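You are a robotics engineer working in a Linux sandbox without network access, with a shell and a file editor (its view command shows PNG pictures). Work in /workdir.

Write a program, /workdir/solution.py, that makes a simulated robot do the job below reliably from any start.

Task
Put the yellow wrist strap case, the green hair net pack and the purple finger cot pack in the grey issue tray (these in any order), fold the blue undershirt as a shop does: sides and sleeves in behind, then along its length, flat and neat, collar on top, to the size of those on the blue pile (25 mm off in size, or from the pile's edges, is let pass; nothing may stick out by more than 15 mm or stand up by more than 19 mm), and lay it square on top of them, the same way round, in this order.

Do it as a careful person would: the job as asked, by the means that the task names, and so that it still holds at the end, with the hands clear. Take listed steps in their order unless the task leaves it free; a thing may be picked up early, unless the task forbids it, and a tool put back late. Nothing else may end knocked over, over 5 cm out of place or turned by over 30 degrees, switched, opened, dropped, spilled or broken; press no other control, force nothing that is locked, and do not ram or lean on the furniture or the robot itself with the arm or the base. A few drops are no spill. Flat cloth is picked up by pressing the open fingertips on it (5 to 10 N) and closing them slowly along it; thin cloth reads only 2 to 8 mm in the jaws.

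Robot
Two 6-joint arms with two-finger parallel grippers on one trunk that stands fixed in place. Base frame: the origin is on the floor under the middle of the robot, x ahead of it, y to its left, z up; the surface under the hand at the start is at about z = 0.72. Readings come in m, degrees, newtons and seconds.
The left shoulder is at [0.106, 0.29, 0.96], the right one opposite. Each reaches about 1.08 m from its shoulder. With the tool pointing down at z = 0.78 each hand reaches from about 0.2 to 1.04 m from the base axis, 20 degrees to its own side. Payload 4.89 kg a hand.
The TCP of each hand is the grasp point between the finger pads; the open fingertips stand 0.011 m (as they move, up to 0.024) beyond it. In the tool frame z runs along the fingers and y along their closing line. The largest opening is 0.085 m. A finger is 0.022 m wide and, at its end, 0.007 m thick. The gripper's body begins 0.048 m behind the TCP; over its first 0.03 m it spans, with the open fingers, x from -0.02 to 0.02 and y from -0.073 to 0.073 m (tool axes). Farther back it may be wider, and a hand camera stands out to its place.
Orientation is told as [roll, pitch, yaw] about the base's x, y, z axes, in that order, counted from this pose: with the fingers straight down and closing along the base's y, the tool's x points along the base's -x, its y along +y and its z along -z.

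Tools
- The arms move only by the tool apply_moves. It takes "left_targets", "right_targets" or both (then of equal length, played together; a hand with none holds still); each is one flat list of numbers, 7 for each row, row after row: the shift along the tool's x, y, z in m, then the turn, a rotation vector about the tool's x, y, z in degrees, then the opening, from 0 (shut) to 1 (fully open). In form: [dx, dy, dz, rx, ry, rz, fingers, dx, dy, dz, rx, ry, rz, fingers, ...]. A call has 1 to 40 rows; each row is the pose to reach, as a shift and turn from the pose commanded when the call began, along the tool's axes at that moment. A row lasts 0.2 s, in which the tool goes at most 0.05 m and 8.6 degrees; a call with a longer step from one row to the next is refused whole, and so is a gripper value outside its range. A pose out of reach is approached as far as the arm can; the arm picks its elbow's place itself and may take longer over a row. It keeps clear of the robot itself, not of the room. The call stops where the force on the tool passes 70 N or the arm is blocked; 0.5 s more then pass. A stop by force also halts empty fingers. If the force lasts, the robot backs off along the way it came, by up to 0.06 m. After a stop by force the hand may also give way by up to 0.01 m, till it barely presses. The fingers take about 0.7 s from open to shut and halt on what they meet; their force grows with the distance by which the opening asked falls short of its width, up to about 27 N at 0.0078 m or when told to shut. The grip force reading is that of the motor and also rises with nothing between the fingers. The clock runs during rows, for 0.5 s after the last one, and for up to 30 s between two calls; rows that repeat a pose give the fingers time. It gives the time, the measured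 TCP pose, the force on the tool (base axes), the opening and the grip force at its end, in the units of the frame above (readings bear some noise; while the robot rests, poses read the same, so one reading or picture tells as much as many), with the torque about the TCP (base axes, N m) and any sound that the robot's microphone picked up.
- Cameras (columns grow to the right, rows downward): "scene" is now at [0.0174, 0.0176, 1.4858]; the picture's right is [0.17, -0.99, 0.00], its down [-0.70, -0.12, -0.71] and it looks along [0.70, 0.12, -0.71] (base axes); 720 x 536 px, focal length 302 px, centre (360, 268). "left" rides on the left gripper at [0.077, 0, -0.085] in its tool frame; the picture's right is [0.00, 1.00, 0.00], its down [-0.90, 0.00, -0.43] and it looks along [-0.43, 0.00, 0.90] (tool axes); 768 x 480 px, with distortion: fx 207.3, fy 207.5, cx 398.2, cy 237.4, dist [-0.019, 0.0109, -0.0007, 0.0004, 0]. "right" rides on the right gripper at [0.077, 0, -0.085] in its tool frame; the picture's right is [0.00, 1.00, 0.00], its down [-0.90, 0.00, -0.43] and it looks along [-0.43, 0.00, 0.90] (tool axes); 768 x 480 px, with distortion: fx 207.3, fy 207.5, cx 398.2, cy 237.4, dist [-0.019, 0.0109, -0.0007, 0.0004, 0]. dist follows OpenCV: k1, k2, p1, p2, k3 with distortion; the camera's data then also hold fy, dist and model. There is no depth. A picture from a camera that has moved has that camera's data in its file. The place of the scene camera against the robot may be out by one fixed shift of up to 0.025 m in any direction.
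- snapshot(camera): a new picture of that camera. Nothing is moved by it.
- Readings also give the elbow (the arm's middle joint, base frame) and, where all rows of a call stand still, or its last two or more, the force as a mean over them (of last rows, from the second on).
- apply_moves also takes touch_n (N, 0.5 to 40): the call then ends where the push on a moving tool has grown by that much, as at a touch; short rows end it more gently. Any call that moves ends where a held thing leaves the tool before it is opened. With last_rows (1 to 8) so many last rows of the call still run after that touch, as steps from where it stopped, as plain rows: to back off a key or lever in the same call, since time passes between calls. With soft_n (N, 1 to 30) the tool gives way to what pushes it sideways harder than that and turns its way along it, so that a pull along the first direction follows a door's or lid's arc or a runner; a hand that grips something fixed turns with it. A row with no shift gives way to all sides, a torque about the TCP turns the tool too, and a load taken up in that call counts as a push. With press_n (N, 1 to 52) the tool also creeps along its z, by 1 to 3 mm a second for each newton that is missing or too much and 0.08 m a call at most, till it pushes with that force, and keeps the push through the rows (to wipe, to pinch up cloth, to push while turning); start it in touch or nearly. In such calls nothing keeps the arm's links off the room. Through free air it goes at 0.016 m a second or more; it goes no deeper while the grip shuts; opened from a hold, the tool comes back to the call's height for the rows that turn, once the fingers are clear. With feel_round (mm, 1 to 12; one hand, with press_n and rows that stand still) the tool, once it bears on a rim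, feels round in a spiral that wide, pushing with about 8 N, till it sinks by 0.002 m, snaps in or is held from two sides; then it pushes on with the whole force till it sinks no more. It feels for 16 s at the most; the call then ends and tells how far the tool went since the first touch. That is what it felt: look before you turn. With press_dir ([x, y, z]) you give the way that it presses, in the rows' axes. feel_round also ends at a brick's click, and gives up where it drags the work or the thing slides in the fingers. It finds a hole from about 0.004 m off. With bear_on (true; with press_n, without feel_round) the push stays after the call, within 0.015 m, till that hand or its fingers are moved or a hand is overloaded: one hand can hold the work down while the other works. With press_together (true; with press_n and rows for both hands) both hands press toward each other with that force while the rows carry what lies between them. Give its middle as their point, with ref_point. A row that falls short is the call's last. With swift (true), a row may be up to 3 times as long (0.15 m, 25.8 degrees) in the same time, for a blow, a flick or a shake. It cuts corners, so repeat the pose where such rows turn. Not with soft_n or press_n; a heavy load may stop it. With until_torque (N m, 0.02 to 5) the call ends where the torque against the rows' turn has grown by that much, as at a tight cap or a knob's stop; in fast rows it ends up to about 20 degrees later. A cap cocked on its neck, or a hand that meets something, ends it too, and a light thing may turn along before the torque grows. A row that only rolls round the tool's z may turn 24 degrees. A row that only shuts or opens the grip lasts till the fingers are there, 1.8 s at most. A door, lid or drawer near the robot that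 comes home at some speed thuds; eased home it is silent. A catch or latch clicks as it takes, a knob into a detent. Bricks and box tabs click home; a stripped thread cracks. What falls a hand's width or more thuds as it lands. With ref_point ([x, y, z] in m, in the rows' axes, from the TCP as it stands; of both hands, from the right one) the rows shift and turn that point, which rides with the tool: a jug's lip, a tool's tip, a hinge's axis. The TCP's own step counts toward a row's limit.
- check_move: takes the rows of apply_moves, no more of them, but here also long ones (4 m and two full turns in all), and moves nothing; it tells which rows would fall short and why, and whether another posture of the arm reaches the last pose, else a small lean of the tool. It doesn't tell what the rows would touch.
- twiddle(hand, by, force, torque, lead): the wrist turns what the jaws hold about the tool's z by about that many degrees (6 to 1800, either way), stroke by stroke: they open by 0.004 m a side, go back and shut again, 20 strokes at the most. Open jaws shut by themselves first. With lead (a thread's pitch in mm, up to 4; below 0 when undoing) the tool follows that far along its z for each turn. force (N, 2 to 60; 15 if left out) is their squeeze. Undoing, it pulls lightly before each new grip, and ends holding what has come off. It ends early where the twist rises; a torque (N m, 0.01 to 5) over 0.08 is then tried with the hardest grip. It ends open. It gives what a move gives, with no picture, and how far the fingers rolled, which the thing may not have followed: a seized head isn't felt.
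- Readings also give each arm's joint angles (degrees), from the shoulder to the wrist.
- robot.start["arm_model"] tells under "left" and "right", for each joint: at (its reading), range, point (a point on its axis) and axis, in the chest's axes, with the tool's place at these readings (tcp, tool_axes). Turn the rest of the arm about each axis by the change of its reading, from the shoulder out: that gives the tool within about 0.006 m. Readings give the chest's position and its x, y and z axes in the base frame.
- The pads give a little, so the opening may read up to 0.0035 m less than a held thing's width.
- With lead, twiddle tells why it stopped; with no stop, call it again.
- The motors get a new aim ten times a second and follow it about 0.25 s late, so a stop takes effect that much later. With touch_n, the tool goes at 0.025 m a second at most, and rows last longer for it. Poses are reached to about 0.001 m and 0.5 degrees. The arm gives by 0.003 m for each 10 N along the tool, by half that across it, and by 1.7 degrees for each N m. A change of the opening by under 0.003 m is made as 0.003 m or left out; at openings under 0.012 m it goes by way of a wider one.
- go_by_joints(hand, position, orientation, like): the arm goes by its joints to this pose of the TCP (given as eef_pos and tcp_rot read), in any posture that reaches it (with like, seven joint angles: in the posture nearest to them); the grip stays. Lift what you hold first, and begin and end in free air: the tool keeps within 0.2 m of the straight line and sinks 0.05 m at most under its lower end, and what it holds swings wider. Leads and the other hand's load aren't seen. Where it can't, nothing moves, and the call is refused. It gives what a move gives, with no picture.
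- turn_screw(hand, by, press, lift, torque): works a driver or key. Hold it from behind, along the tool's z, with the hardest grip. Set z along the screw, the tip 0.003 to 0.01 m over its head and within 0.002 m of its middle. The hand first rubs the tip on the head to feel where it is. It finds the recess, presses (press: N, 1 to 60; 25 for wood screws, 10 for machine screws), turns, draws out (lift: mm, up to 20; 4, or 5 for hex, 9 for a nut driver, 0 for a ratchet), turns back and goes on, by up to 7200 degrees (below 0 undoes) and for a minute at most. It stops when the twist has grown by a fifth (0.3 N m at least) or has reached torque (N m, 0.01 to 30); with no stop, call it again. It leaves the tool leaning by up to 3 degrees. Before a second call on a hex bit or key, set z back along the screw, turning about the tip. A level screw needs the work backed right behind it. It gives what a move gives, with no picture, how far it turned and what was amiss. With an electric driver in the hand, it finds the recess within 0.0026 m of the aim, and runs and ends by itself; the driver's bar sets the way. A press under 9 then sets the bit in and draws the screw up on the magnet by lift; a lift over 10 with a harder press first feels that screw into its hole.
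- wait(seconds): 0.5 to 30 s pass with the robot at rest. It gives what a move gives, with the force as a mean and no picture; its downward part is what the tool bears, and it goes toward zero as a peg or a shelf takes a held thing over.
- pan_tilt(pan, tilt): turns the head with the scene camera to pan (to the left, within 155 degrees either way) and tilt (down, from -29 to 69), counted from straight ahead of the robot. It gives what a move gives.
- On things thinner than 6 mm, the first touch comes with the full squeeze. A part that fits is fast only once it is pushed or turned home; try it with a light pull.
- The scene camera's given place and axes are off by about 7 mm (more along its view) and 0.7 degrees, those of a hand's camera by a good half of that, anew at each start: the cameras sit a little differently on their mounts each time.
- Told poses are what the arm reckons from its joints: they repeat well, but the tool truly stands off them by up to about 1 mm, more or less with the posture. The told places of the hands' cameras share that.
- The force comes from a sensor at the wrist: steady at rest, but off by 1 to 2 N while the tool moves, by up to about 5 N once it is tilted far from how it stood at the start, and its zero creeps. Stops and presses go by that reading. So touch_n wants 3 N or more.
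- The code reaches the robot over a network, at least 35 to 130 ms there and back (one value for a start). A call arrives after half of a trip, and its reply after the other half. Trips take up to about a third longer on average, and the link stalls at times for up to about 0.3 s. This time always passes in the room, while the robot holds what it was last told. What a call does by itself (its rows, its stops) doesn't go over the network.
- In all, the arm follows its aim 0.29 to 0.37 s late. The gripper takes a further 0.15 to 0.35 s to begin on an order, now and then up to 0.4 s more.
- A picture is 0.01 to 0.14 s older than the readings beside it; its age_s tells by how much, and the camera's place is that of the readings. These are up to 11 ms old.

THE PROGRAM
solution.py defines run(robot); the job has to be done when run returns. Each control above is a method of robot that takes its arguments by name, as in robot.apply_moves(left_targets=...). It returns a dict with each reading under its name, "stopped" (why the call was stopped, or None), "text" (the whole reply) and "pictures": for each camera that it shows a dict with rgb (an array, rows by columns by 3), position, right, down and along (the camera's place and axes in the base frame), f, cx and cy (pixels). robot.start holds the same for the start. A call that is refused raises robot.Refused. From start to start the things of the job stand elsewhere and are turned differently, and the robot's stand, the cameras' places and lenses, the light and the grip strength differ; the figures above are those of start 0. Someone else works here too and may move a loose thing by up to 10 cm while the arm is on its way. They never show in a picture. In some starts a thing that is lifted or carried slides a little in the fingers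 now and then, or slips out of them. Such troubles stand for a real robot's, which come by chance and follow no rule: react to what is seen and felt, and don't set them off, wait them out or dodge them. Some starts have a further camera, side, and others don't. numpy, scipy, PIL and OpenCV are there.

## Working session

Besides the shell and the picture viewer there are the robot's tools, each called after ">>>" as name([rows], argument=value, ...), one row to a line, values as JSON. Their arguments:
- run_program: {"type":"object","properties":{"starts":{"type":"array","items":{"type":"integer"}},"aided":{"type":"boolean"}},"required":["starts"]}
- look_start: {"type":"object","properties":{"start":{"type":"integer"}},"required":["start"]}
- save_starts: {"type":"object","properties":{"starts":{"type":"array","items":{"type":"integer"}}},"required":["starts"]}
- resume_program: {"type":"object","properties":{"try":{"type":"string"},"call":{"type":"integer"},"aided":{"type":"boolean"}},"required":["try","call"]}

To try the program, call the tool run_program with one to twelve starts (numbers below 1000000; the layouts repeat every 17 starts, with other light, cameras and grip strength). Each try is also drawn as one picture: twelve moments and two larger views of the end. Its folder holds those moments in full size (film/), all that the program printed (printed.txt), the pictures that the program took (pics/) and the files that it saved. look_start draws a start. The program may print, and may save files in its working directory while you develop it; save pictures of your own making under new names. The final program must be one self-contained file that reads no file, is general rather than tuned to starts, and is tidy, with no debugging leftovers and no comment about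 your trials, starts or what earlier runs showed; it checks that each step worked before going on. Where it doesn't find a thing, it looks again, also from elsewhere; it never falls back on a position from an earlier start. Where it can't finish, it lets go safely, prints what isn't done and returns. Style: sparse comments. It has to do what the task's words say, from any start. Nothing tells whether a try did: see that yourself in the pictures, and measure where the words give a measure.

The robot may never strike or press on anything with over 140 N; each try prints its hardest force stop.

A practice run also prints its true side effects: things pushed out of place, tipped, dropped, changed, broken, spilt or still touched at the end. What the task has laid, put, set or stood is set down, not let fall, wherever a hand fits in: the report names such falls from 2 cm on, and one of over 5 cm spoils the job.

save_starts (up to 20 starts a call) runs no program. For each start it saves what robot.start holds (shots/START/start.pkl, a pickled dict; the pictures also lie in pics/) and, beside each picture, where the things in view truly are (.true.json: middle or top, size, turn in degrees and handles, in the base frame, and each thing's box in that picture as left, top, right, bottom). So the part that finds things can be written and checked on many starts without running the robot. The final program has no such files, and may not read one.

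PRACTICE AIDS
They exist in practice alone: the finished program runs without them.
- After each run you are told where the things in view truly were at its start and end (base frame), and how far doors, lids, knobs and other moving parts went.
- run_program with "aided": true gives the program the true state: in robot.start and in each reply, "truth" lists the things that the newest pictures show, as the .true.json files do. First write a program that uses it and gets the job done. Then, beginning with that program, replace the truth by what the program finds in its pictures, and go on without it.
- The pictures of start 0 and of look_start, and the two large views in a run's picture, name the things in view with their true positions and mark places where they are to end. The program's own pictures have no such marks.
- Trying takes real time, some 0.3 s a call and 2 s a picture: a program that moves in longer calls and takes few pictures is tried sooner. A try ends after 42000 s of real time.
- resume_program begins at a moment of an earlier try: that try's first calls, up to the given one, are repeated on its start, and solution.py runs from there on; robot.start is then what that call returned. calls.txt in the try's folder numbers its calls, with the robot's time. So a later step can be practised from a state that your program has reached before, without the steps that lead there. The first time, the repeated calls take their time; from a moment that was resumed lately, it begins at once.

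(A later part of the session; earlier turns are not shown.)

View /workdir/v/top.png

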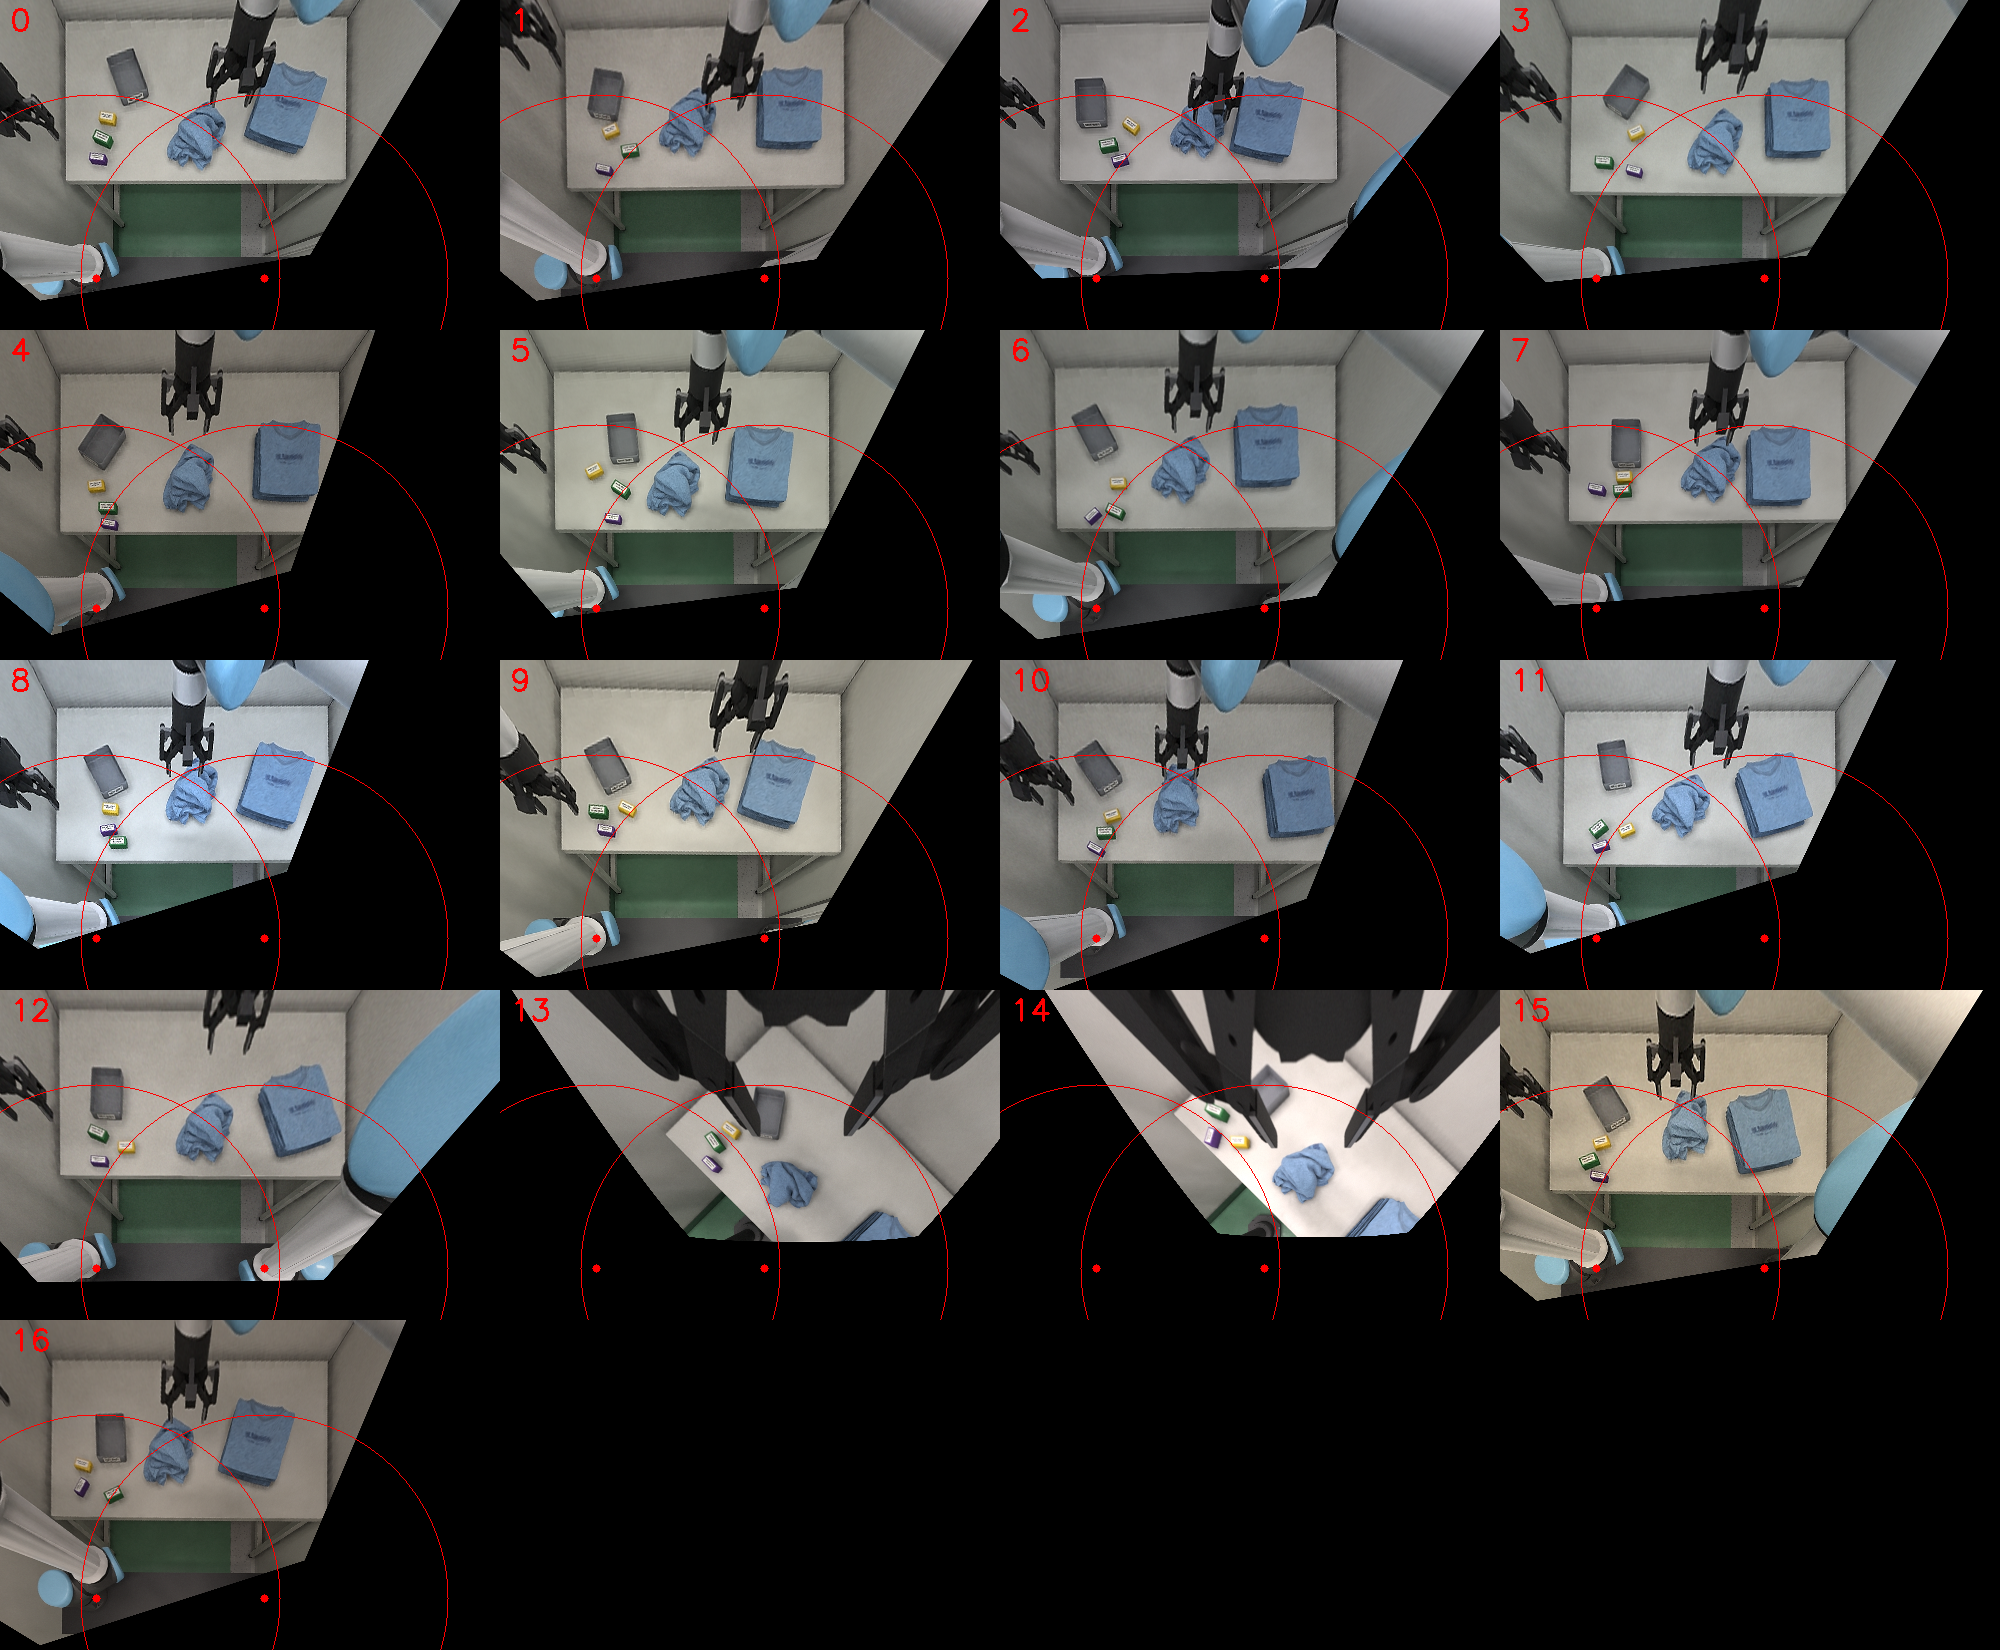

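```bash
cd /workdir && cat > dev/base0.py <<'E'
import numpy as np, cv2, time, json, pickle
from scipy.spatial.transform import Rotation as Rot
R0=np.diag([-1.,1.,-1.])
def ori(roll=0,pitch=0,yaw=0): return Rot.from_euler('xyz',[roll,pitch,yaw],degrees=True).as_matrix()@R0
class Bot:
    def __init__(s,robot):
        s.r=robot; s.last=robot.start; s.t0=time.time()
        s.grip={h:(1.0 if s.last[h+'_gripper_width']>0.08 else 0.0 if s.last[h+'_finger_force']>5 or s.last[h+'_gripper_width']<0.008 else s.last[h+'_gripper_width']/0.085) for h in('left','right')}
    def pose(s,h): return np.array(s.last[h+'_eef_pos']),ori(*s.last[h+'_tcp_rot'])
    def log(s,tag):
        l=s.last
        print(f"[{time.time()-s.t0:.0f}s t={l['time_s']}] {tag} stop={l['stopped']}",*[f"| {h[0]} {l[h+'_eef_pos']} {l[h+'_tcp_rot']} F{l[h+'_wrist_force']} w{l[h+'_gripper_width']} g{l[h+'_finger_force']}" for h in('left','right')],list(l.get('pictures') or {}))
    def truth(s,r=None):
        for t in (r or s.last).get('truth',[]):
            if t['name']=='blue undershirt': return t
    def snap(s,c):
        r=s.r.snapshot(camera=c); t=s.truth(r)
        print(f'[{time.time()-s.t0:.0f}s] snap',c,t and {k:t[k] for k in t if k not in('name','box','corners')}); s.lt=t
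        return r['pictures'][c]
    def move(s,left=None,right=None,step=0.045,turn=8,n=None,hold=0,**kw):
        tg={h:t for h,t in(('left',left),('right',right)) if t is not None}
        while True:
            N=n or 1; D={}
            for h,(p,R,g) in tg.items():
                p0,Rc=s.pose(h)
                d=np.zeros(3) if p is None else Rc.T@(np.array(p)-p0)
                w=np.zeros(3) if R is None else Rot.from_matrix(Rc.T@R).as_rotvec(degrees=True)
                D[h]=(d,w,s.grip[h] if g is None else g)
                N=max(N,int(np.ceil(np.linalg.norm(d)/step)),int(np.ceil(np.linalg.norm(w)/turn)))
            m=min(N,40-hold); a={}
            for h,(d,w,g) in D.items():
                fs=[(i+1)/N for i in range(m)]; fs+=[fs[-1]]*hold
                a[h+'_targets']=[float(x) for f in fs for x in [*(d*f),*(w*f),np.clip(s.grip[h]+(g-s.grip[h])*f,0,1)]]
                s.grip[h]=a[h+'_targets'][-1]
            s.last=s.r.apply_moves(**a,**kw); s.log(f'move{m} {kw}')
            if m==N or s.last['stopped']: return s.last
E
cat dev/base0.py - > solution.py <<'E'
def run(robot):
    b=Bot(robot); print(robot.start['truth']); t=b.truth()
    import os,sys; print(os.cpu_count(),sys.version)
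    b.move(right=([0.82,-0.5,0.98],ori(0,25,0),1)); print(b.last['text'])
    b.snap('right')
    b.move(right=([0.78,-0.09,0.92],ori(0,25,0),1))
    b.snap('right')
    n=t['neck']
    b.move(right=([n[0],n[1],0.85],ori(),1))
    b.move(right=([n[0],n[1],0.77],ori(),0.6))
    b.move(right=([n[0],n[1],0.72],ori(),0.6),touch_n=5); print(b.last['text'])
    b.move(right=(None,None,0),n=8,hold=2,press_n=6); print(b.last['text'])
    b.snap('right')
    b.move(right=([0.7,-0.1,1.1],ori(),0))
    b.snap('scene')
    b.move(right=([0.7,-0.1,1.55],ori(0,-80,30),0))
    b.last=robot.pan_tilt(pan=0,tilt=25); b.log('pan')
    b.snap('scene')
E
```

```text
(no output)
```

>>> run_program(starts=[0], aided=true)

```text
start 0: the program ran to its end; ended at 29 s after 14 calls; force stops 0; side effects: undershirt is still touched; picture: runs/002_start0/film.png
truly, at the start (base frame, m): yellow wrist strap case middle [0.855, 0.353, 0.733], turned -100.0 degrees; tray top [1.048, 0.251, 0.724], turned -70.0 degrees; green hair net pack middle [0.752, 0.376, 0.735], turned -115.0 degrees; purple finger cot pack middle [0.655, 0.399, 0.735], turned -97.0 degrees; blue undershirt middle [0.743, -0.088, 0.759], its own corners (two of the hem, then the upper outer ends) [[0.633, -0.015, 0.722], [0.703, -0.058, 0.722], [0.714, -0.151, 0.721], [0.696, 0.049, 0.721]], the middle of its top edge [0.858, -0.127, 0.722], 14% lying open
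truly, at the end (base frame, m): yellow wrist strap case middle [0.855, 0.353, 0.733], turned -100.0 degrees; tray top [1.048, 0.251, 0.724], turned -70.0 degrees; green hair net pack middle [0.752, 0.376, 0.735], turned -115.0 degrees; purple finger cot pack middle [0.655, 0.399, 0.735], turned -97.0 degrees; blue undershirt middle [0.694, -0.105, 1.284], its own corners (two of the hem, then the upper outer ends) [[0.708, -0.128, 0.962], [0.673, -0.144, 0.964], [0.711, -0.149, 1.219], [0.711, -0.034, 1.265]], the middle of its top edge [0.73, -0.086, 1.541], 8% lying open
d in row 2 (right hand): the force on the tool changed by as much as was asked; the commanded pose now lies on the row's line, as far along as the tool got
[147s t=22.2] move8 {'press_n': 6} stop=None | l [0.4993, 0.4339, 1.0139] [0.0, 0.0, 0.1] F[0.1, -0.3, 0.1] w0.0851 g0.1 | r [0.8588, -0.1265, 0.7493] [0.4, -0.2, 0.0] F[0.1, 0.0, 5.6] w0.0084 g11.6 []
time_s: 22.2
left_eef_pos: [0.4993, 0.4339, 1.0139]
left_tcp_rot: [0.0, 0.0, 0.1]
left_wrist_force: [0.1, -0.3, 0.1]
left_mean force: [0.2, -0.23, 0.1]
left_moment: [0.03, 0.02, -0.01]
left_gripper_width: 0.0851
left_finger_force: 0.1
left_joint angles: [-19.6, -7.1, 0.0, 115.8, 108.7, 90.0, -19.5]
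left_elbow: [0.013, 0.3961, 1.382]
right_eef_pos: [0.8588, -0.1265, 0.7493]
right_tcp_rot: [0.4, -0.2, 0.0]
right_wrist_force: [0.1, 0.0, 5.6]
right_mean force: [-0.73, 0.6, 6.44]
right_moment: [0.04, -0.01, -0.01]
right_gripper_width: 0.0084
right_finger_force: 11.6
right_joint angles: [11.0, 63.6, 0.0, 50.3, 114.1, 89.7, 11.0]
right_elbow: [0.4322, -0.3401, 1.149]
right joints allow a turn about the tool's z of: [160.0, -180.0]
chest position: [0.0001, 0.0, 0.9601]
chest axes: [[1.0, 0.0, 0.0002], [0.0, 1.0, 0.0], [-0.0002, 0.0, 1.0]]
head pan, tilt: [9.7, 44.9]
[150s] snap right {'centre': [0.745, -0.09, 0.757], 'top_z': 0.832, 'own_corners': [[0.633, -0.015, 0.722], [0.703, -0.058, 0.722], [0.714, -0.151, 0.721], [0.699, 0.049, 0.721]], 'lies_open': 0.14, 'neck': [0.854, -0.128, 0.721]}
[186s t=24.9] move9 {} stop=None | l [0.4994, 0.4338, 1.0139] [0.0, 0.0, 0.1] F[-0.2, -0.5, -0.3] w0.0851 g0.1 | r [0.7001, -0.0986, 1.0974] [-0.3, -0.2, 0.0] F[-0.3, 0.0, -1.5] w0.0073 g8.8 []
[188s] snap scene {'centre': [0.666, -0.087, 0.902], 'top_z': 1.123, 'own_corners': [[0.67, 0.019, 0.722], [0.699, -0.061, 0.722], [0.69, -0.133, 0.841], [0.732, -0.067, 0.846]], 'lies_open': 0.08, 'neck': [0.695, -0.099, 1.069]}
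[224s t=28.0] move11 {} stop=None | l [0.4995, 0.4338, 1.0139] [0.0, 0.0, 0.1] F[-0.8, -0.7, -0.8] w0.0851 g0.1 | r [0.7019, -0.1007, 1.55] [0.9, -79.3, 29.1] F[-0.1, 1.0, -0.3] w0.0073 g7.5 []
[246s t=29.3] pan stop=None | l [0.4995, 0.4339, 1.0138] [0.0, 0.0, 0.1] F[-0.5, -0.5, -0.8] w0.0851 g0.0 | r [0.7018, -0.1004, 1.5502] [1.1, -79.4, 28.9] F[-0.2, 0.8, -0.5] w0.0073 g8.2 []
[248s] snap scene {'centre': [0.694, -0.104, 1.284], 'top_z': 1.565, 'own_corners': [[0.708, -0.128, 0.962], [0.673, -0.144, 0.964], [0.712, -0.149, 1.219], [0.711, -0.034, 1.265]], 'lies_open': 0.08, 'neck': [0.73, -0.086, 1.541]}
```

```bash
cd /workdir/runs/002_start0; ls . pics film; cat calls.txt | cut -c1-200; grep '^\[' printed.txt | cut -c1-260; sed -n 2p printed.txt
```

```text
.:
calls.txt
film
film.png
pics
printed.txt
solution.py

film:
00_0s.png
01_7s.png
02_7s.png
03_14s.png
04_14s.png
05_22s.png
06_22s.png
07_25s.png
08_25s.png
09_29s.png
10_29s.png
11_29s.png

pics:
000_left.json
000_left.png
000_right.json
000_right.png
000_scene.json
000_scene.png
002_right.json
002_right.png
005_right.json
005_right.png
012_right.json
012_right.png
014_scene.json
014_scene.png
017_scene.json
017_scene.png
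1 3.4 s apply_moves
2 3.5 s snapshot
3 7.4 s apply_moves
4 7.5 s snapshot
5 10.0 s apply_moves
6 11.9 s apply_moves
7 14.0 s apply_moves
8 22.2 s apply_moves
9 22.3 s snapshot
10 24.9 s apply_moves
11 25.0 s snapshot
12 28.0 s apply_moves
13 29.3 s pan_tilt
14 29.4 s snapshot
[{'name': 'yellow wrist strap case', 'centre': [0.855, 0.353, 0.733], 'size': [0.08, 0.048, 0.026], 'yaw': -100.0, 'tilt': 0, 'foot_top_z': [0.72, 0.746]}, {'name': 'tray', 'top': [1.048, 0.251, 0.724], 'size': [0.134, 0.204], 'yaw': -70.0}, {'name': 'green ha
[2s t=3.4] move11 {} stop=None | l [0.4993, 0.4339, 1.0139] [0.0, 0.0, 0.1] F[0.3, -0.2, 0.3] w0.0851 g0.1 | r [0.8201, -0.4995, 0.9794] [0.3, 25.1, 0.0] F[-0.1, 0.1, -1.4] w0.0851 g0.1 []
[3s] snap right {'centre': [0.743, -0.088, 0.759], 'top_z': 0.832, 'own_corners': [[0.633, -0.015, 0.722], [0.703, -0.058, 0.722], [0.714, -0.151, 0.721], [0.696, 0.049, 0.721]], 'lies_open': 0.14, 'neck': [0.858, -0.127, 0.722]}
[5s t=7.4] move10 {} stop=None | l [0.4995, 0.4338, 1.0139] [0.0, 0.0, 0.1] F[-0.1, -0.2, -0.1] w0.0851 g0.1 | r [0.7794, -0.0914, 0.9181] [-0.2, 25.1, 0.0] F[0.1, -0.2, -1.4] w0.0851 g0.0 []
[6s] snap right {'centre': [0.743, -0.088, 0.759], 'top_z': 0.832, 'own_corners': [[0.633, -0.015, 0.722], [0.703, -0.058, 0.722], [0.714, -0.151, 0.721], [0.696, 0.049, 0.721]], 'lies_open': 0.14, 'neck': [0.858, -0.127, 0.722]}
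[7s t=10.0] move4 {} stop=None | l [0.4994, 0.4339, 1.0139] [0.0, 0.0, 0.1] F[-0.2, -0.9, 0.1] w0.0851 g0.1 | r [0.8577, -0.1253, 0.8507] [-0.1, 0.0, 0.0] F[-0.5, 0.1, -0.2] w0.0851 g0.0 []
[17s t=11.9] move2 {} stop=None | l [0.4994, 0.4339, 1.0139] [0.0, 0.0, 0.1] F[0.6, -0.3, 0.1] w0.0851 g0.0 | r [0.8583, -0.1274, 0.7704] [-0.1, -0.1, 0.0] F[-0.3, 0.2, 0.1] w0.0513 g0.1 []
[36s t=14.0] move2 {'touch_n': 5} stop=stopped in row 2 (right hand): the force on the tool changed by as much as was asked; the commanded pose now lies on the row's line, as far along as the tool got | l [0.4994, 0.4339, 1.0139] [0.0, 0.0, 0.1] F[0.1, -0.4, 0
[147s t=22.2] move8 {'press_n': 6} stop=None | l [0.4993, 0.4339, 1.0139] [0.0, 0.0, 0.1] F[0.1, -0.3, 0.1] w0.0851 g0.1 | r [0.8588, -0.1265, 0.7493] [0.4, -0.2, 0.0] F[0.1, 0.0, 5.6] w0.0084 g11.6 []
[150s] snap right {'centre': [0.745, -0.09, 0.757], 'top_z': 0.832, 'own_corners': [[0.633, -0.015, 0.722], [0.703, -0.058, 0.722], [0.714, -0.151, 0.721], [0.699, 0.049, 0.721]], 'lies_open': 0.14, 'neck': [0.854, -0.128, 0.721]}
[186s t=24.9] move9 {} stop=None | l [0.4994, 0.4338, 1.0139] [0.0, 0.0, 0.1] F[-0.2, -0.5, -0.3] w0.0851 g0.1 | r [0.7001, -0.0986, 1.0974] [-0.3, -0.2, 0.0] F[-0.3, 0.0, -1.5] w0.0073 g8.8 []
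[188s] snap scene {'centre': [0.666, -0.087, 0.902], 'top_z': 1.123, 'own_corners': [[0.67, 0.019, 0.722], [0.699, -0.061, 0.722], [0.69, -0.133, 0.841], [0.732, -0.067, 0.846]], 'lies_open': 0.08, 'neck': [0.695, -0.099, 1.069]}
[224s t=28.0] move11 {} stop=None | l [0.4995, 0.4338, 1.0139] [0.0, 0.0, 0.1] F[-0.8, -0.7, -0.8] w0.0851 g0.1 | r [0.7019, -0.1007, 1.55] [0.9, -79.3, 29.1] F[-0.1, 1.0, -0.3] w0.0073 g7.5 []
[246s t=29.3] pan stop=None | l [0.4995, 0.4339, 1.0138] [0.0, 0.0, 0.1] F[-0.5, -0.5, -0.8] w0.0851 g0.0 | r [0.7018, -0.1004, 1.5502] [1.1, -79.4, 28.9] F[-0.2, 0.8, -0.5] w0.0073 g8.2 []
[248s] snap scene {'centre': [0.694, -0.104, 1.284], 'top_z': 1.565, 'own_corners': [[0.708, -0.128, 0.962], [0.673, -0.144, 0.964], [0.712, -0.149, 1.219], [0.711, -0.034, 1.265]], 'lies_open': 0.08, 'neck': [0.73, -0.086, 1.541]}
2 3.13.15 (main, Aug  5 2026, 12:25:43) [GCC 15.3.0]
```

View /workdir/runs/002_start0/film.png

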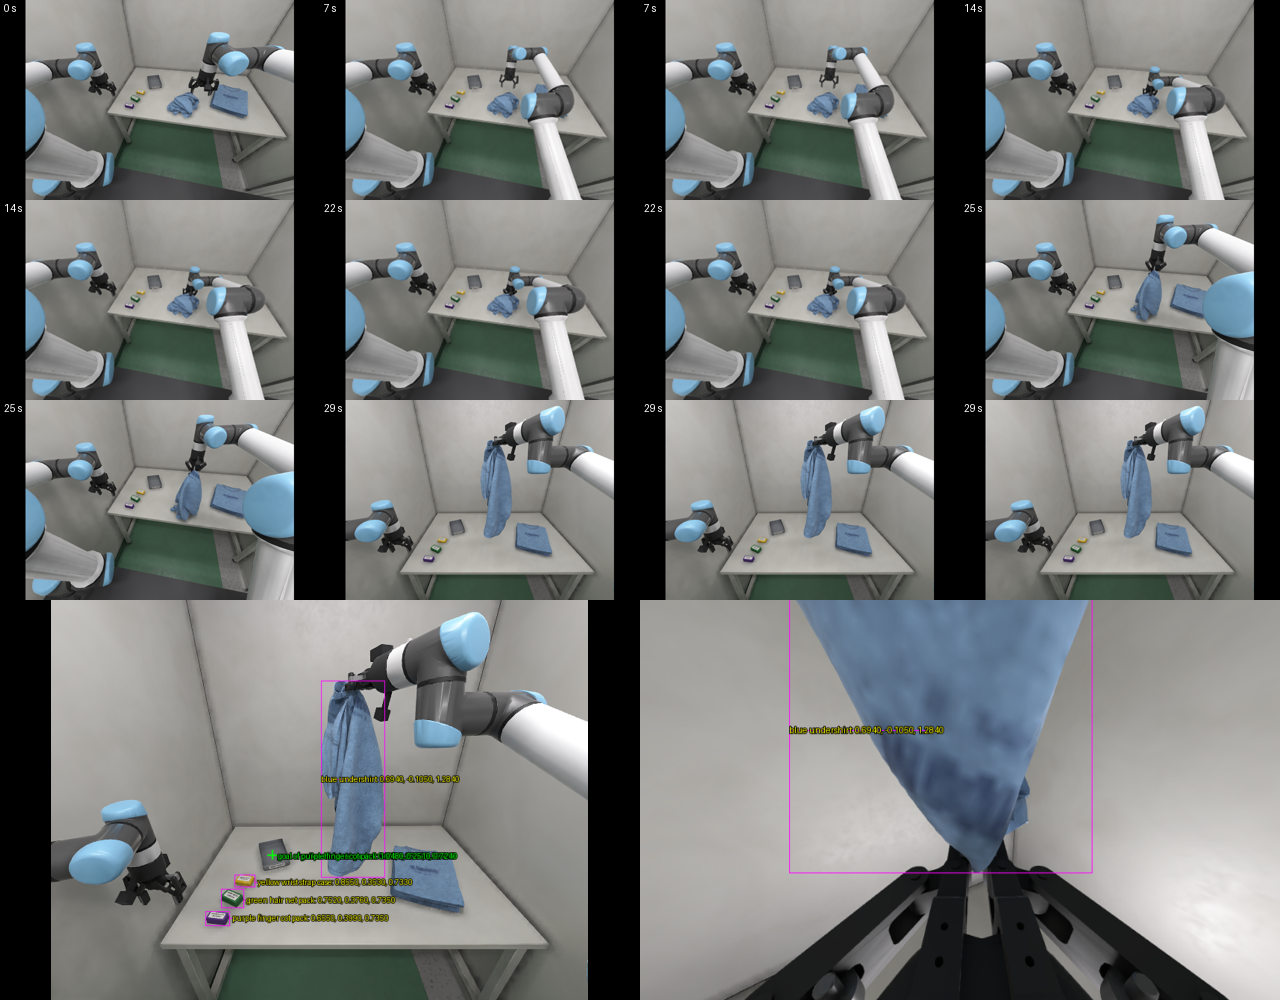

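View /workdir/v/a.png

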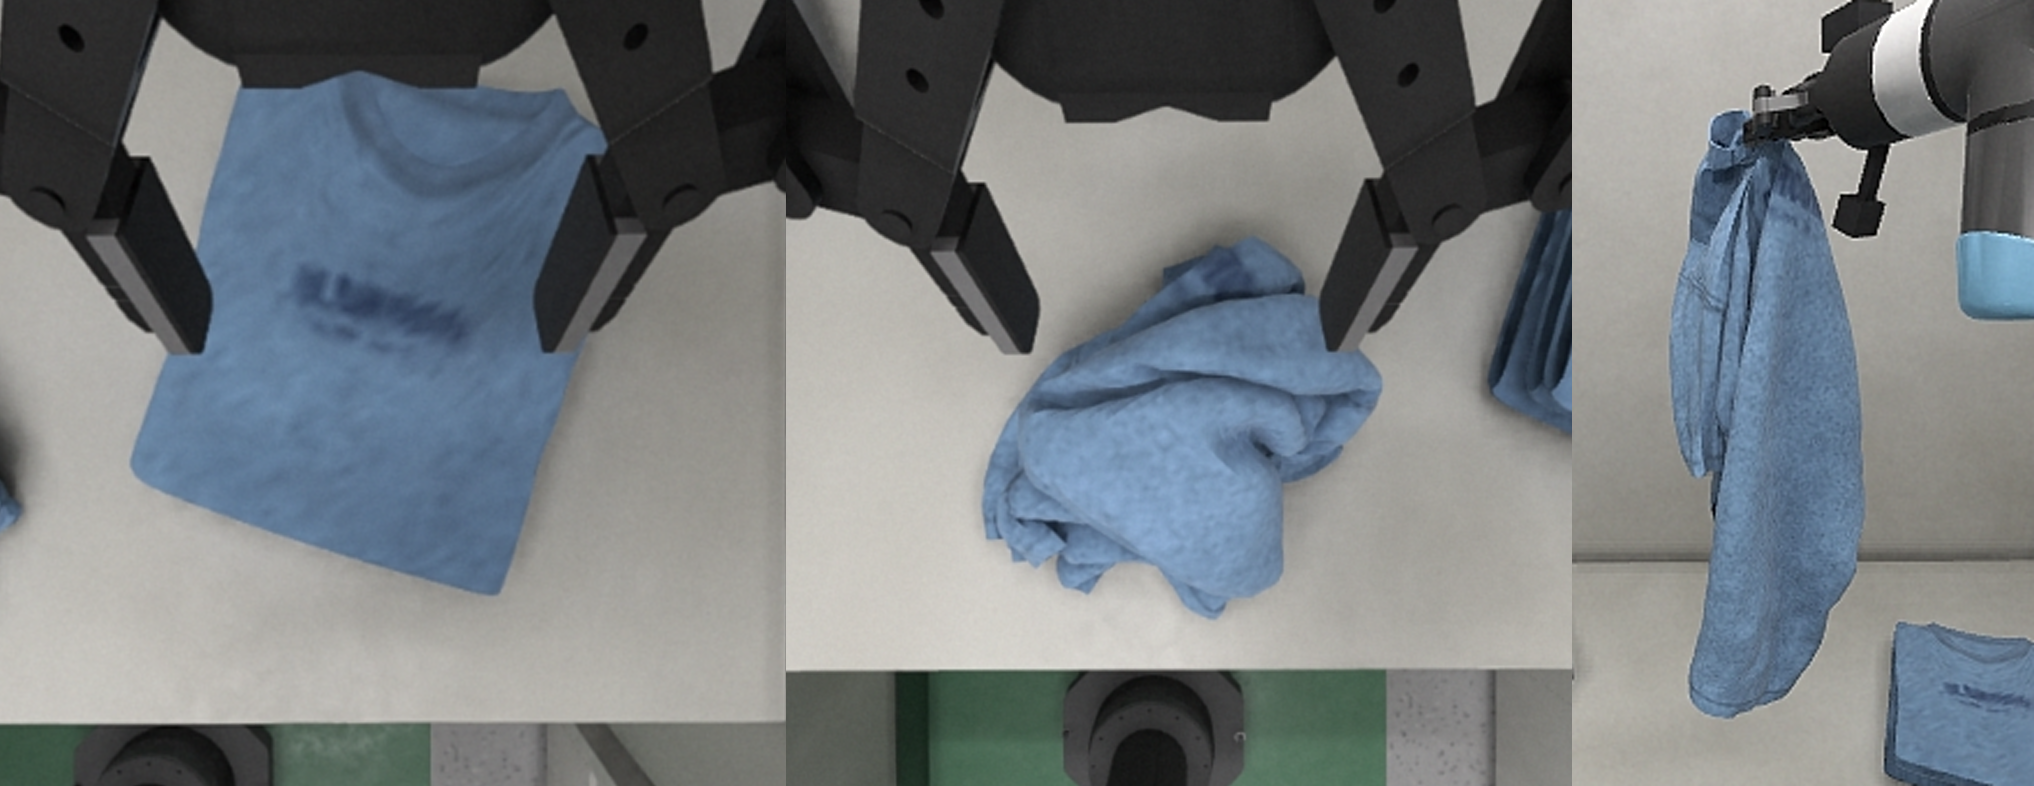

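```bash
cd /workdir && mkdir -p parts && cat > parts/a_core.py <<'E'
import math

import cv2
import numpy as np
from scipy import ndimage, optimize
from scipy.spatial import cKDTree
from scipy.spatial.transform import Rotation

HANDS = ("left", "right")
SIDE = {"left": 1, "right": -1}
OTHER = {"left": "right", "right": "left"}
UP = np.array([0.0, 0.0, 1.0])
TOOL_DOWN = np.diag([-1.0, 1.0, -1.0])
JAW = 0.085
UPPER_ARM, FOREARM, WRIST_OFFSET, WRIST_LINK, TOOL_LINK = 0.425, 0.392, 0.134, 0.1, 0.242


class Trouble(Exception):
    pass


# ---------------------------------------------------------------- geometry

def norm(v):
    return float(np.linalg.norm(v))


def unit(v):
    return np.asarray(v, float) / max(norm(v), 1e-9)


def heading(v):
    return math.degrees(math.atan2(v[1], v[0]))


def direction(degrees):
    return np.array([math.cos(math.radians(degrees)), math.sin(math.radians(degrees))])


def across(v):
    return np.array([-v[1], v[0]])


def wrap(angle, period=360.0):
    return (angle + period / 2) % period - period / 2


def at(xy, z):
    return np.array([xy[0], xy[1], z], float)


def turn(axis, degrees):
    return Rotation.from_rotvec(unit(axis) * degrees, degrees=True).as_matrix()


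def tool(yaw=0.0, lean=0.0):
    """Fingers down, then tipped by `lean` toward the heading `yaw`; the jaws close across it."""
    return turn(UP, yaw) @ turn([0, 1, 0], -lean) @ TOOL_DOWN


def tip_drop(axes, width):
    """How far the lowest point of the fingers lies under the TCP."""
    reach = 0.0245 - 0.057 + math.sqrt(0.057 ** 2 - (width / 2 - 0.005) ** 2)
    return reach * -axes[2, 2] + 0.011 * abs(axes[2, 0]) + width / 2 * abs(axes[2, 1])


# ---------------------------------------------------------------- arms

class Pose:
    def __init__(self, p, axes, width):
        self.p, self.axes, self.width = np.array(p, float), axes, width

    def but(self, p=None, axes=None, width=None, by=0.0):
        return Pose(np.add(self.p if p is None else p, by),
                    self.axes if axes is None else axes,
                    self.width if width is None else width)

    def turn_to(self, other):
        return Rotation.from_matrix(self.axes.T @ other.axes).as_rotvec(degrees=True)

    def toward(self, other, f):
        spin = Rotation.from_rotvec(self.turn_to(other) * f, degrees=True).as_matrix()
        return Pose(self.p + (other.p - self.p) * f, self.axes @ spin,
                    self.width + (other.width - self.width) * f)


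class Arms:
    """Queues rows for both hands and keeps track of the commanded poses."""

    def __init__(self, robot):
        self.robot = robot
        self.reading = robot.start
        chest = np.array(robot.start["chest position"])
        self.base = {h: chest + [0.06, 0.42 * SIDE[h], 0.0] for h in HANDS}
        self.sent = {h: self.measured(h) for h in HANDS}
        self.queue = {h: [] for h in HANDS}

    def measured(self, hand):
        axes = Rotation.from_euler("xyz", self.reading[hand + "_tcp_rot"], degrees=True).as_matrix()
        return Pose(self.reading[hand + "_eef_pos"], axes @ TOOL_DOWN, min(self.width(hand), JAW))

    def width(self, hand):
        return self.reading[hand + "_gripper_width"]

    def force(self, hand):
        return np.array(self.reading[hand + "_wrist_force"])

    def pose(self, hand):
        return self.queue[hand][-1] if self.queue[hand] else self.sent[hand]

    def bearing(self, hand, xy):
        """Heading of the arm's plane when the hand stands over xy."""
        v = np.asarray(xy)[:2] - self.base[hand][:2]
        return heading(v) + SIDE[hand] * math.degrees(math.asin(min(1.0, WRIST_OFFSET / norm(v))))

    def links(self, hand, p, axes):
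        """The arm's joints from the shoulder to the TCP, or None if the pose is out of reach."""
        base, side, z = self.base[hand], SIDE[hand], axes[:, 2]
        wrist = p - TOOL_LINK * z
        if norm((wrist - base)[:2]) < 0.2:
            return None
        out = at(direction(self.bearing(hand, wrist)), 0)
        pitch = at(across(out), 0)
        if abs(z @ pitch) > 0.94:
            return None
        link = unit(np.cross(z, pitch))
        knuckle = wrist - WRIST_LINK * link
        r, h = (knuckle - base) @ out, knuckle[2] - base[2]
        cos = (r * r + h * h - UPPER_ARM ** 2 - FOREARM ** 2) / (2 * UPPER_ARM * FOREARM)
        if not -0.88 < cos < 0.975:
            return None
        bend = math.acos(cos)
        lift = math.atan2(r, h) - math.atan2(FOREARM * math.sin(bend), UPPER_ARM + FOREARM * cos)
        nod = math.degrees(lift + bend + math.atan2(link[2], link @ out))
        roll = math.degrees(math.atan2(axes[:, 1] @ link, -axes[:, 0] @ link))
        if not (-1.6 < lift < 1.9 and -60 < nod < 268 and abs(roll) < 170):
            return None
        elbow = base + UPPER_ARM * (out * math.sin(lift) + UP * math.cos(lift))
        inward = -side * WRIST_OFFSET * pitch
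        return np.array([base, base + inward, elbow + inward, elbow, knuckle - inward, knuckle, wrist, p])

    def reaches(self, hand, p, axes):
        return self.links(hand, p, axes) is not None

    def go(self, goals, speed=0.5, rows=1):
        """Queues straight moves that begin and end together."""
        if len(goals) > 1:
            self.level()
        for hand, goal in goals.items():
            start = self.pose(hand)
            rows = max(rows, math.ceil(norm(goal.p - start.p) / (0.2 * speed)),
                       math.ceil(norm(start.turn_to(goal)) / (8.4 if speed < 0.25 else 20)))
        for hand, goal in goals.items():
            start = self.pose(hand)
            self.queue[hand] += [start.toward(goal, (i + 1) / rows) for i in range(rows)]

    def move(self, hand, p=None, axes=None, width=None, by=0.0, speed=0.5, rows=1):
        self.go({hand: self.pose(hand).but(p, axes, width, by)}, speed, rows)

    def level(self, extra=0):
        count = max(map(len, self.queue.values())) + extra
        for hand in HANDS:
            self.queue[hand] += [self.pose(hand)] * (count - len(self.queue[hand]))

    def play(self, **options):
        """Runs the queued rows; gives the reason if they were stopped."""
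        hands = [h for h in HANDS if self.queue[h]]
        self.level()
        queue, self.queue = self.queue, {h: [] for h in HANDS}
        for first in range(0, len(queue["left"]), 40):
            call, swift = dict(options), False
            for hand in hands:
                start, poses = self.sent[hand], queue[hand][first:first + 40]
                call[hand + "_targets"] = [
                    float(x) for q in poses
                    for x in (*(start.axes.T @ (q.p - start.p)), *start.turn_to(q), np.clip(q.width / JAW, 0, 1))]
                swift |= any(norm(b.p - a.p) > 0.0495 or norm(a.turn_to(b)) > 8.5
                             for a, b in zip([start] + poses, poses))
            if swift:
                call["swift"] = True
            self.reading = self.robot.apply_moves(**call)
            stopped = self.reading["stopped"]
            for hand in hands:
                aim, real = queue[hand][first:first + 40][-1], self.measured(hand)
                if norm(aim.turn_to(real)) > 4:
                    aim = real.but(width=aim.width)
                elif stopped or "press_n" in options or norm(aim.p - real.p) > 0.02:
                    aim = aim.but(real.p)
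                self.sent[hand] = aim
            if stopped:
                return stopped
        return None
E
cat > parts/dbg.py <<'E'


import time as _time, pickle as _pickle
class Spy:
    def __init__(s, robot):
        s.r = robot; s.start = robot.start; s.t0 = _time.time(); s.n = 0; s.shirt = None; s.things = {}
        s.note(robot.start); print('wall', _time.strftime('%H:%M:%S'))
    def note(s, r):
        for t in r.get('truth') or []:
            s.things[t['name']] = t
            if t['name'] == 'blue undershirt': s.shirt = t
    def __getattr__(s, name):
        def call(**kw):
            l = getattr(s.r, name)(**kw); s.n += 1; s.note(l)
            head = f"#{s.n} [{_time.time()-s.t0:.0f}s t={l.get('time_s')}]"
            if name == 'snapshot':
                t = [t for t in l.get('truth') or [] if t['name'] == 'blue undershirt']
                print(head, 'snap', kw['camera'], *[{k: x[k] for k in x if k not in ('name', 'box', 'centre')} for x in t])
            elif name == 'check_move': print(head, l['text'])
            else:
                hs = [h for h in ('left', 'right') if h + '_targets' in kw]
                print(head, name if name != 'apply_moves' else len(kw[hs[0] + '_targets']) // 7, *[f'{k}={v}' for k, v in kw.items() if 'targets' not in k],
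                      *[f"|{h[0]} {np.round(l[h+'_eef_pos'],4).tolist()} F{l[h+'_wrist_force']} w{l[h+'_gripper_width']} g{l[h+'_finger_force']}" for h in hs], ('STOP ' + l['stopped'][:110]) if l['stopped'] else '')
            return l
        return call
def resume_grips(arms):
    for h in HANDS:
        if arms.width(h) < 0.02 and arms.reading[h + '_finger_force'] > 2: arms.sent[h].width = 0.0
E
cat > dev/e1.py <<'E'

def run(robot):
    robot=Spy(robot); a=Arms(robot); T=0.72
    def look():
        robot.snapshot(camera='scene'); return np.array(robot.shirt['own_corners']+[robot.shirt['neck']])
    def down(h,xy,yaw=None):
        b=a.bearing(h,xy)
        for lean in (0,10,20,30,40):
            ax=tool(b if yaw is None or lean else b+wrap(yaw-b,180),lean)
            if a.reaches(h,at(xy,T+0.02),ax) and a.reaches(h,at(xy,T+0.12),ax): return ax
        return ax
    def pinch(h,xy,w=0.04,yaw=None,h0=0.015):
        ax=down(h,xy,yaw); z=T+tip_drop(ax,w)
        a.move(h,at(xy,T+0.16),ax,w); a.move(h,at(xy,z+h0),speed=0.3); a.play()
        a.move(h,at(xy,z-0.004),speed=0.2); a.play(touch_n=4)
        a.move(h,width=0,rows=4); a.move(h,rows=2); a.play()
    def high(h,xy,z): return Pose(at(xy,z),tool(a.bearing(h,xy),np.interp(z,[0.85,1.6],[10,85])),0)
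    def trail(h):
        s=SIDE[h]
        a.move(h,by=[0,0,0.1])
        a.go({h:high(h,[0.68,-0.03-s*0.1],1.57)}); a.move(h,rows=3); a.play()
        c=look(); L=1.57-c[:,2].min(); print('hang',L)
        a.go({h:high(h,[0.68,-0.03-s*0.1],T+L)})
        a.go({h:high(h,[0.68,-0.03+s*0.3],T+L-0.3)},speed=0.3); a.play()
        return int(c[:,2].argmin())
    c=robot.shirt['centre']
    robot.pan_tilt(pan=0,tilt=35)
    a.move('left',[0.5,0.4,1.0])
    pinch('right',c[:2],0.06,h0=0.03)
    i=trail('right'); c=look()
    d=unit((a.pose('right').p-c[i])[:2])
    pinch('left',c[i][:2]+0.03*d,yaw=heading(d))
    a.move('right',width=0.06); a.move('right',rows=3); a.move('right',[0.5,-0.4,1.1],tool(0,25)); a.level()
    j=trail('left'); c=look()
    d=unit((a.pose('left').p-c[j])[:2])
    pinch('right',c[j][:2]+0.03*d,yaw=heading(d))
    a.go({h:Pose([0.75,0.33*SIDE[h],1.3],tool(0,45),0) for h in HANDS}); a.level(3); a.play()
    look()
E
cat parts/a_core.py parts/dbg.py dev/e1.py > solution.py
```

```text
(no output)
```

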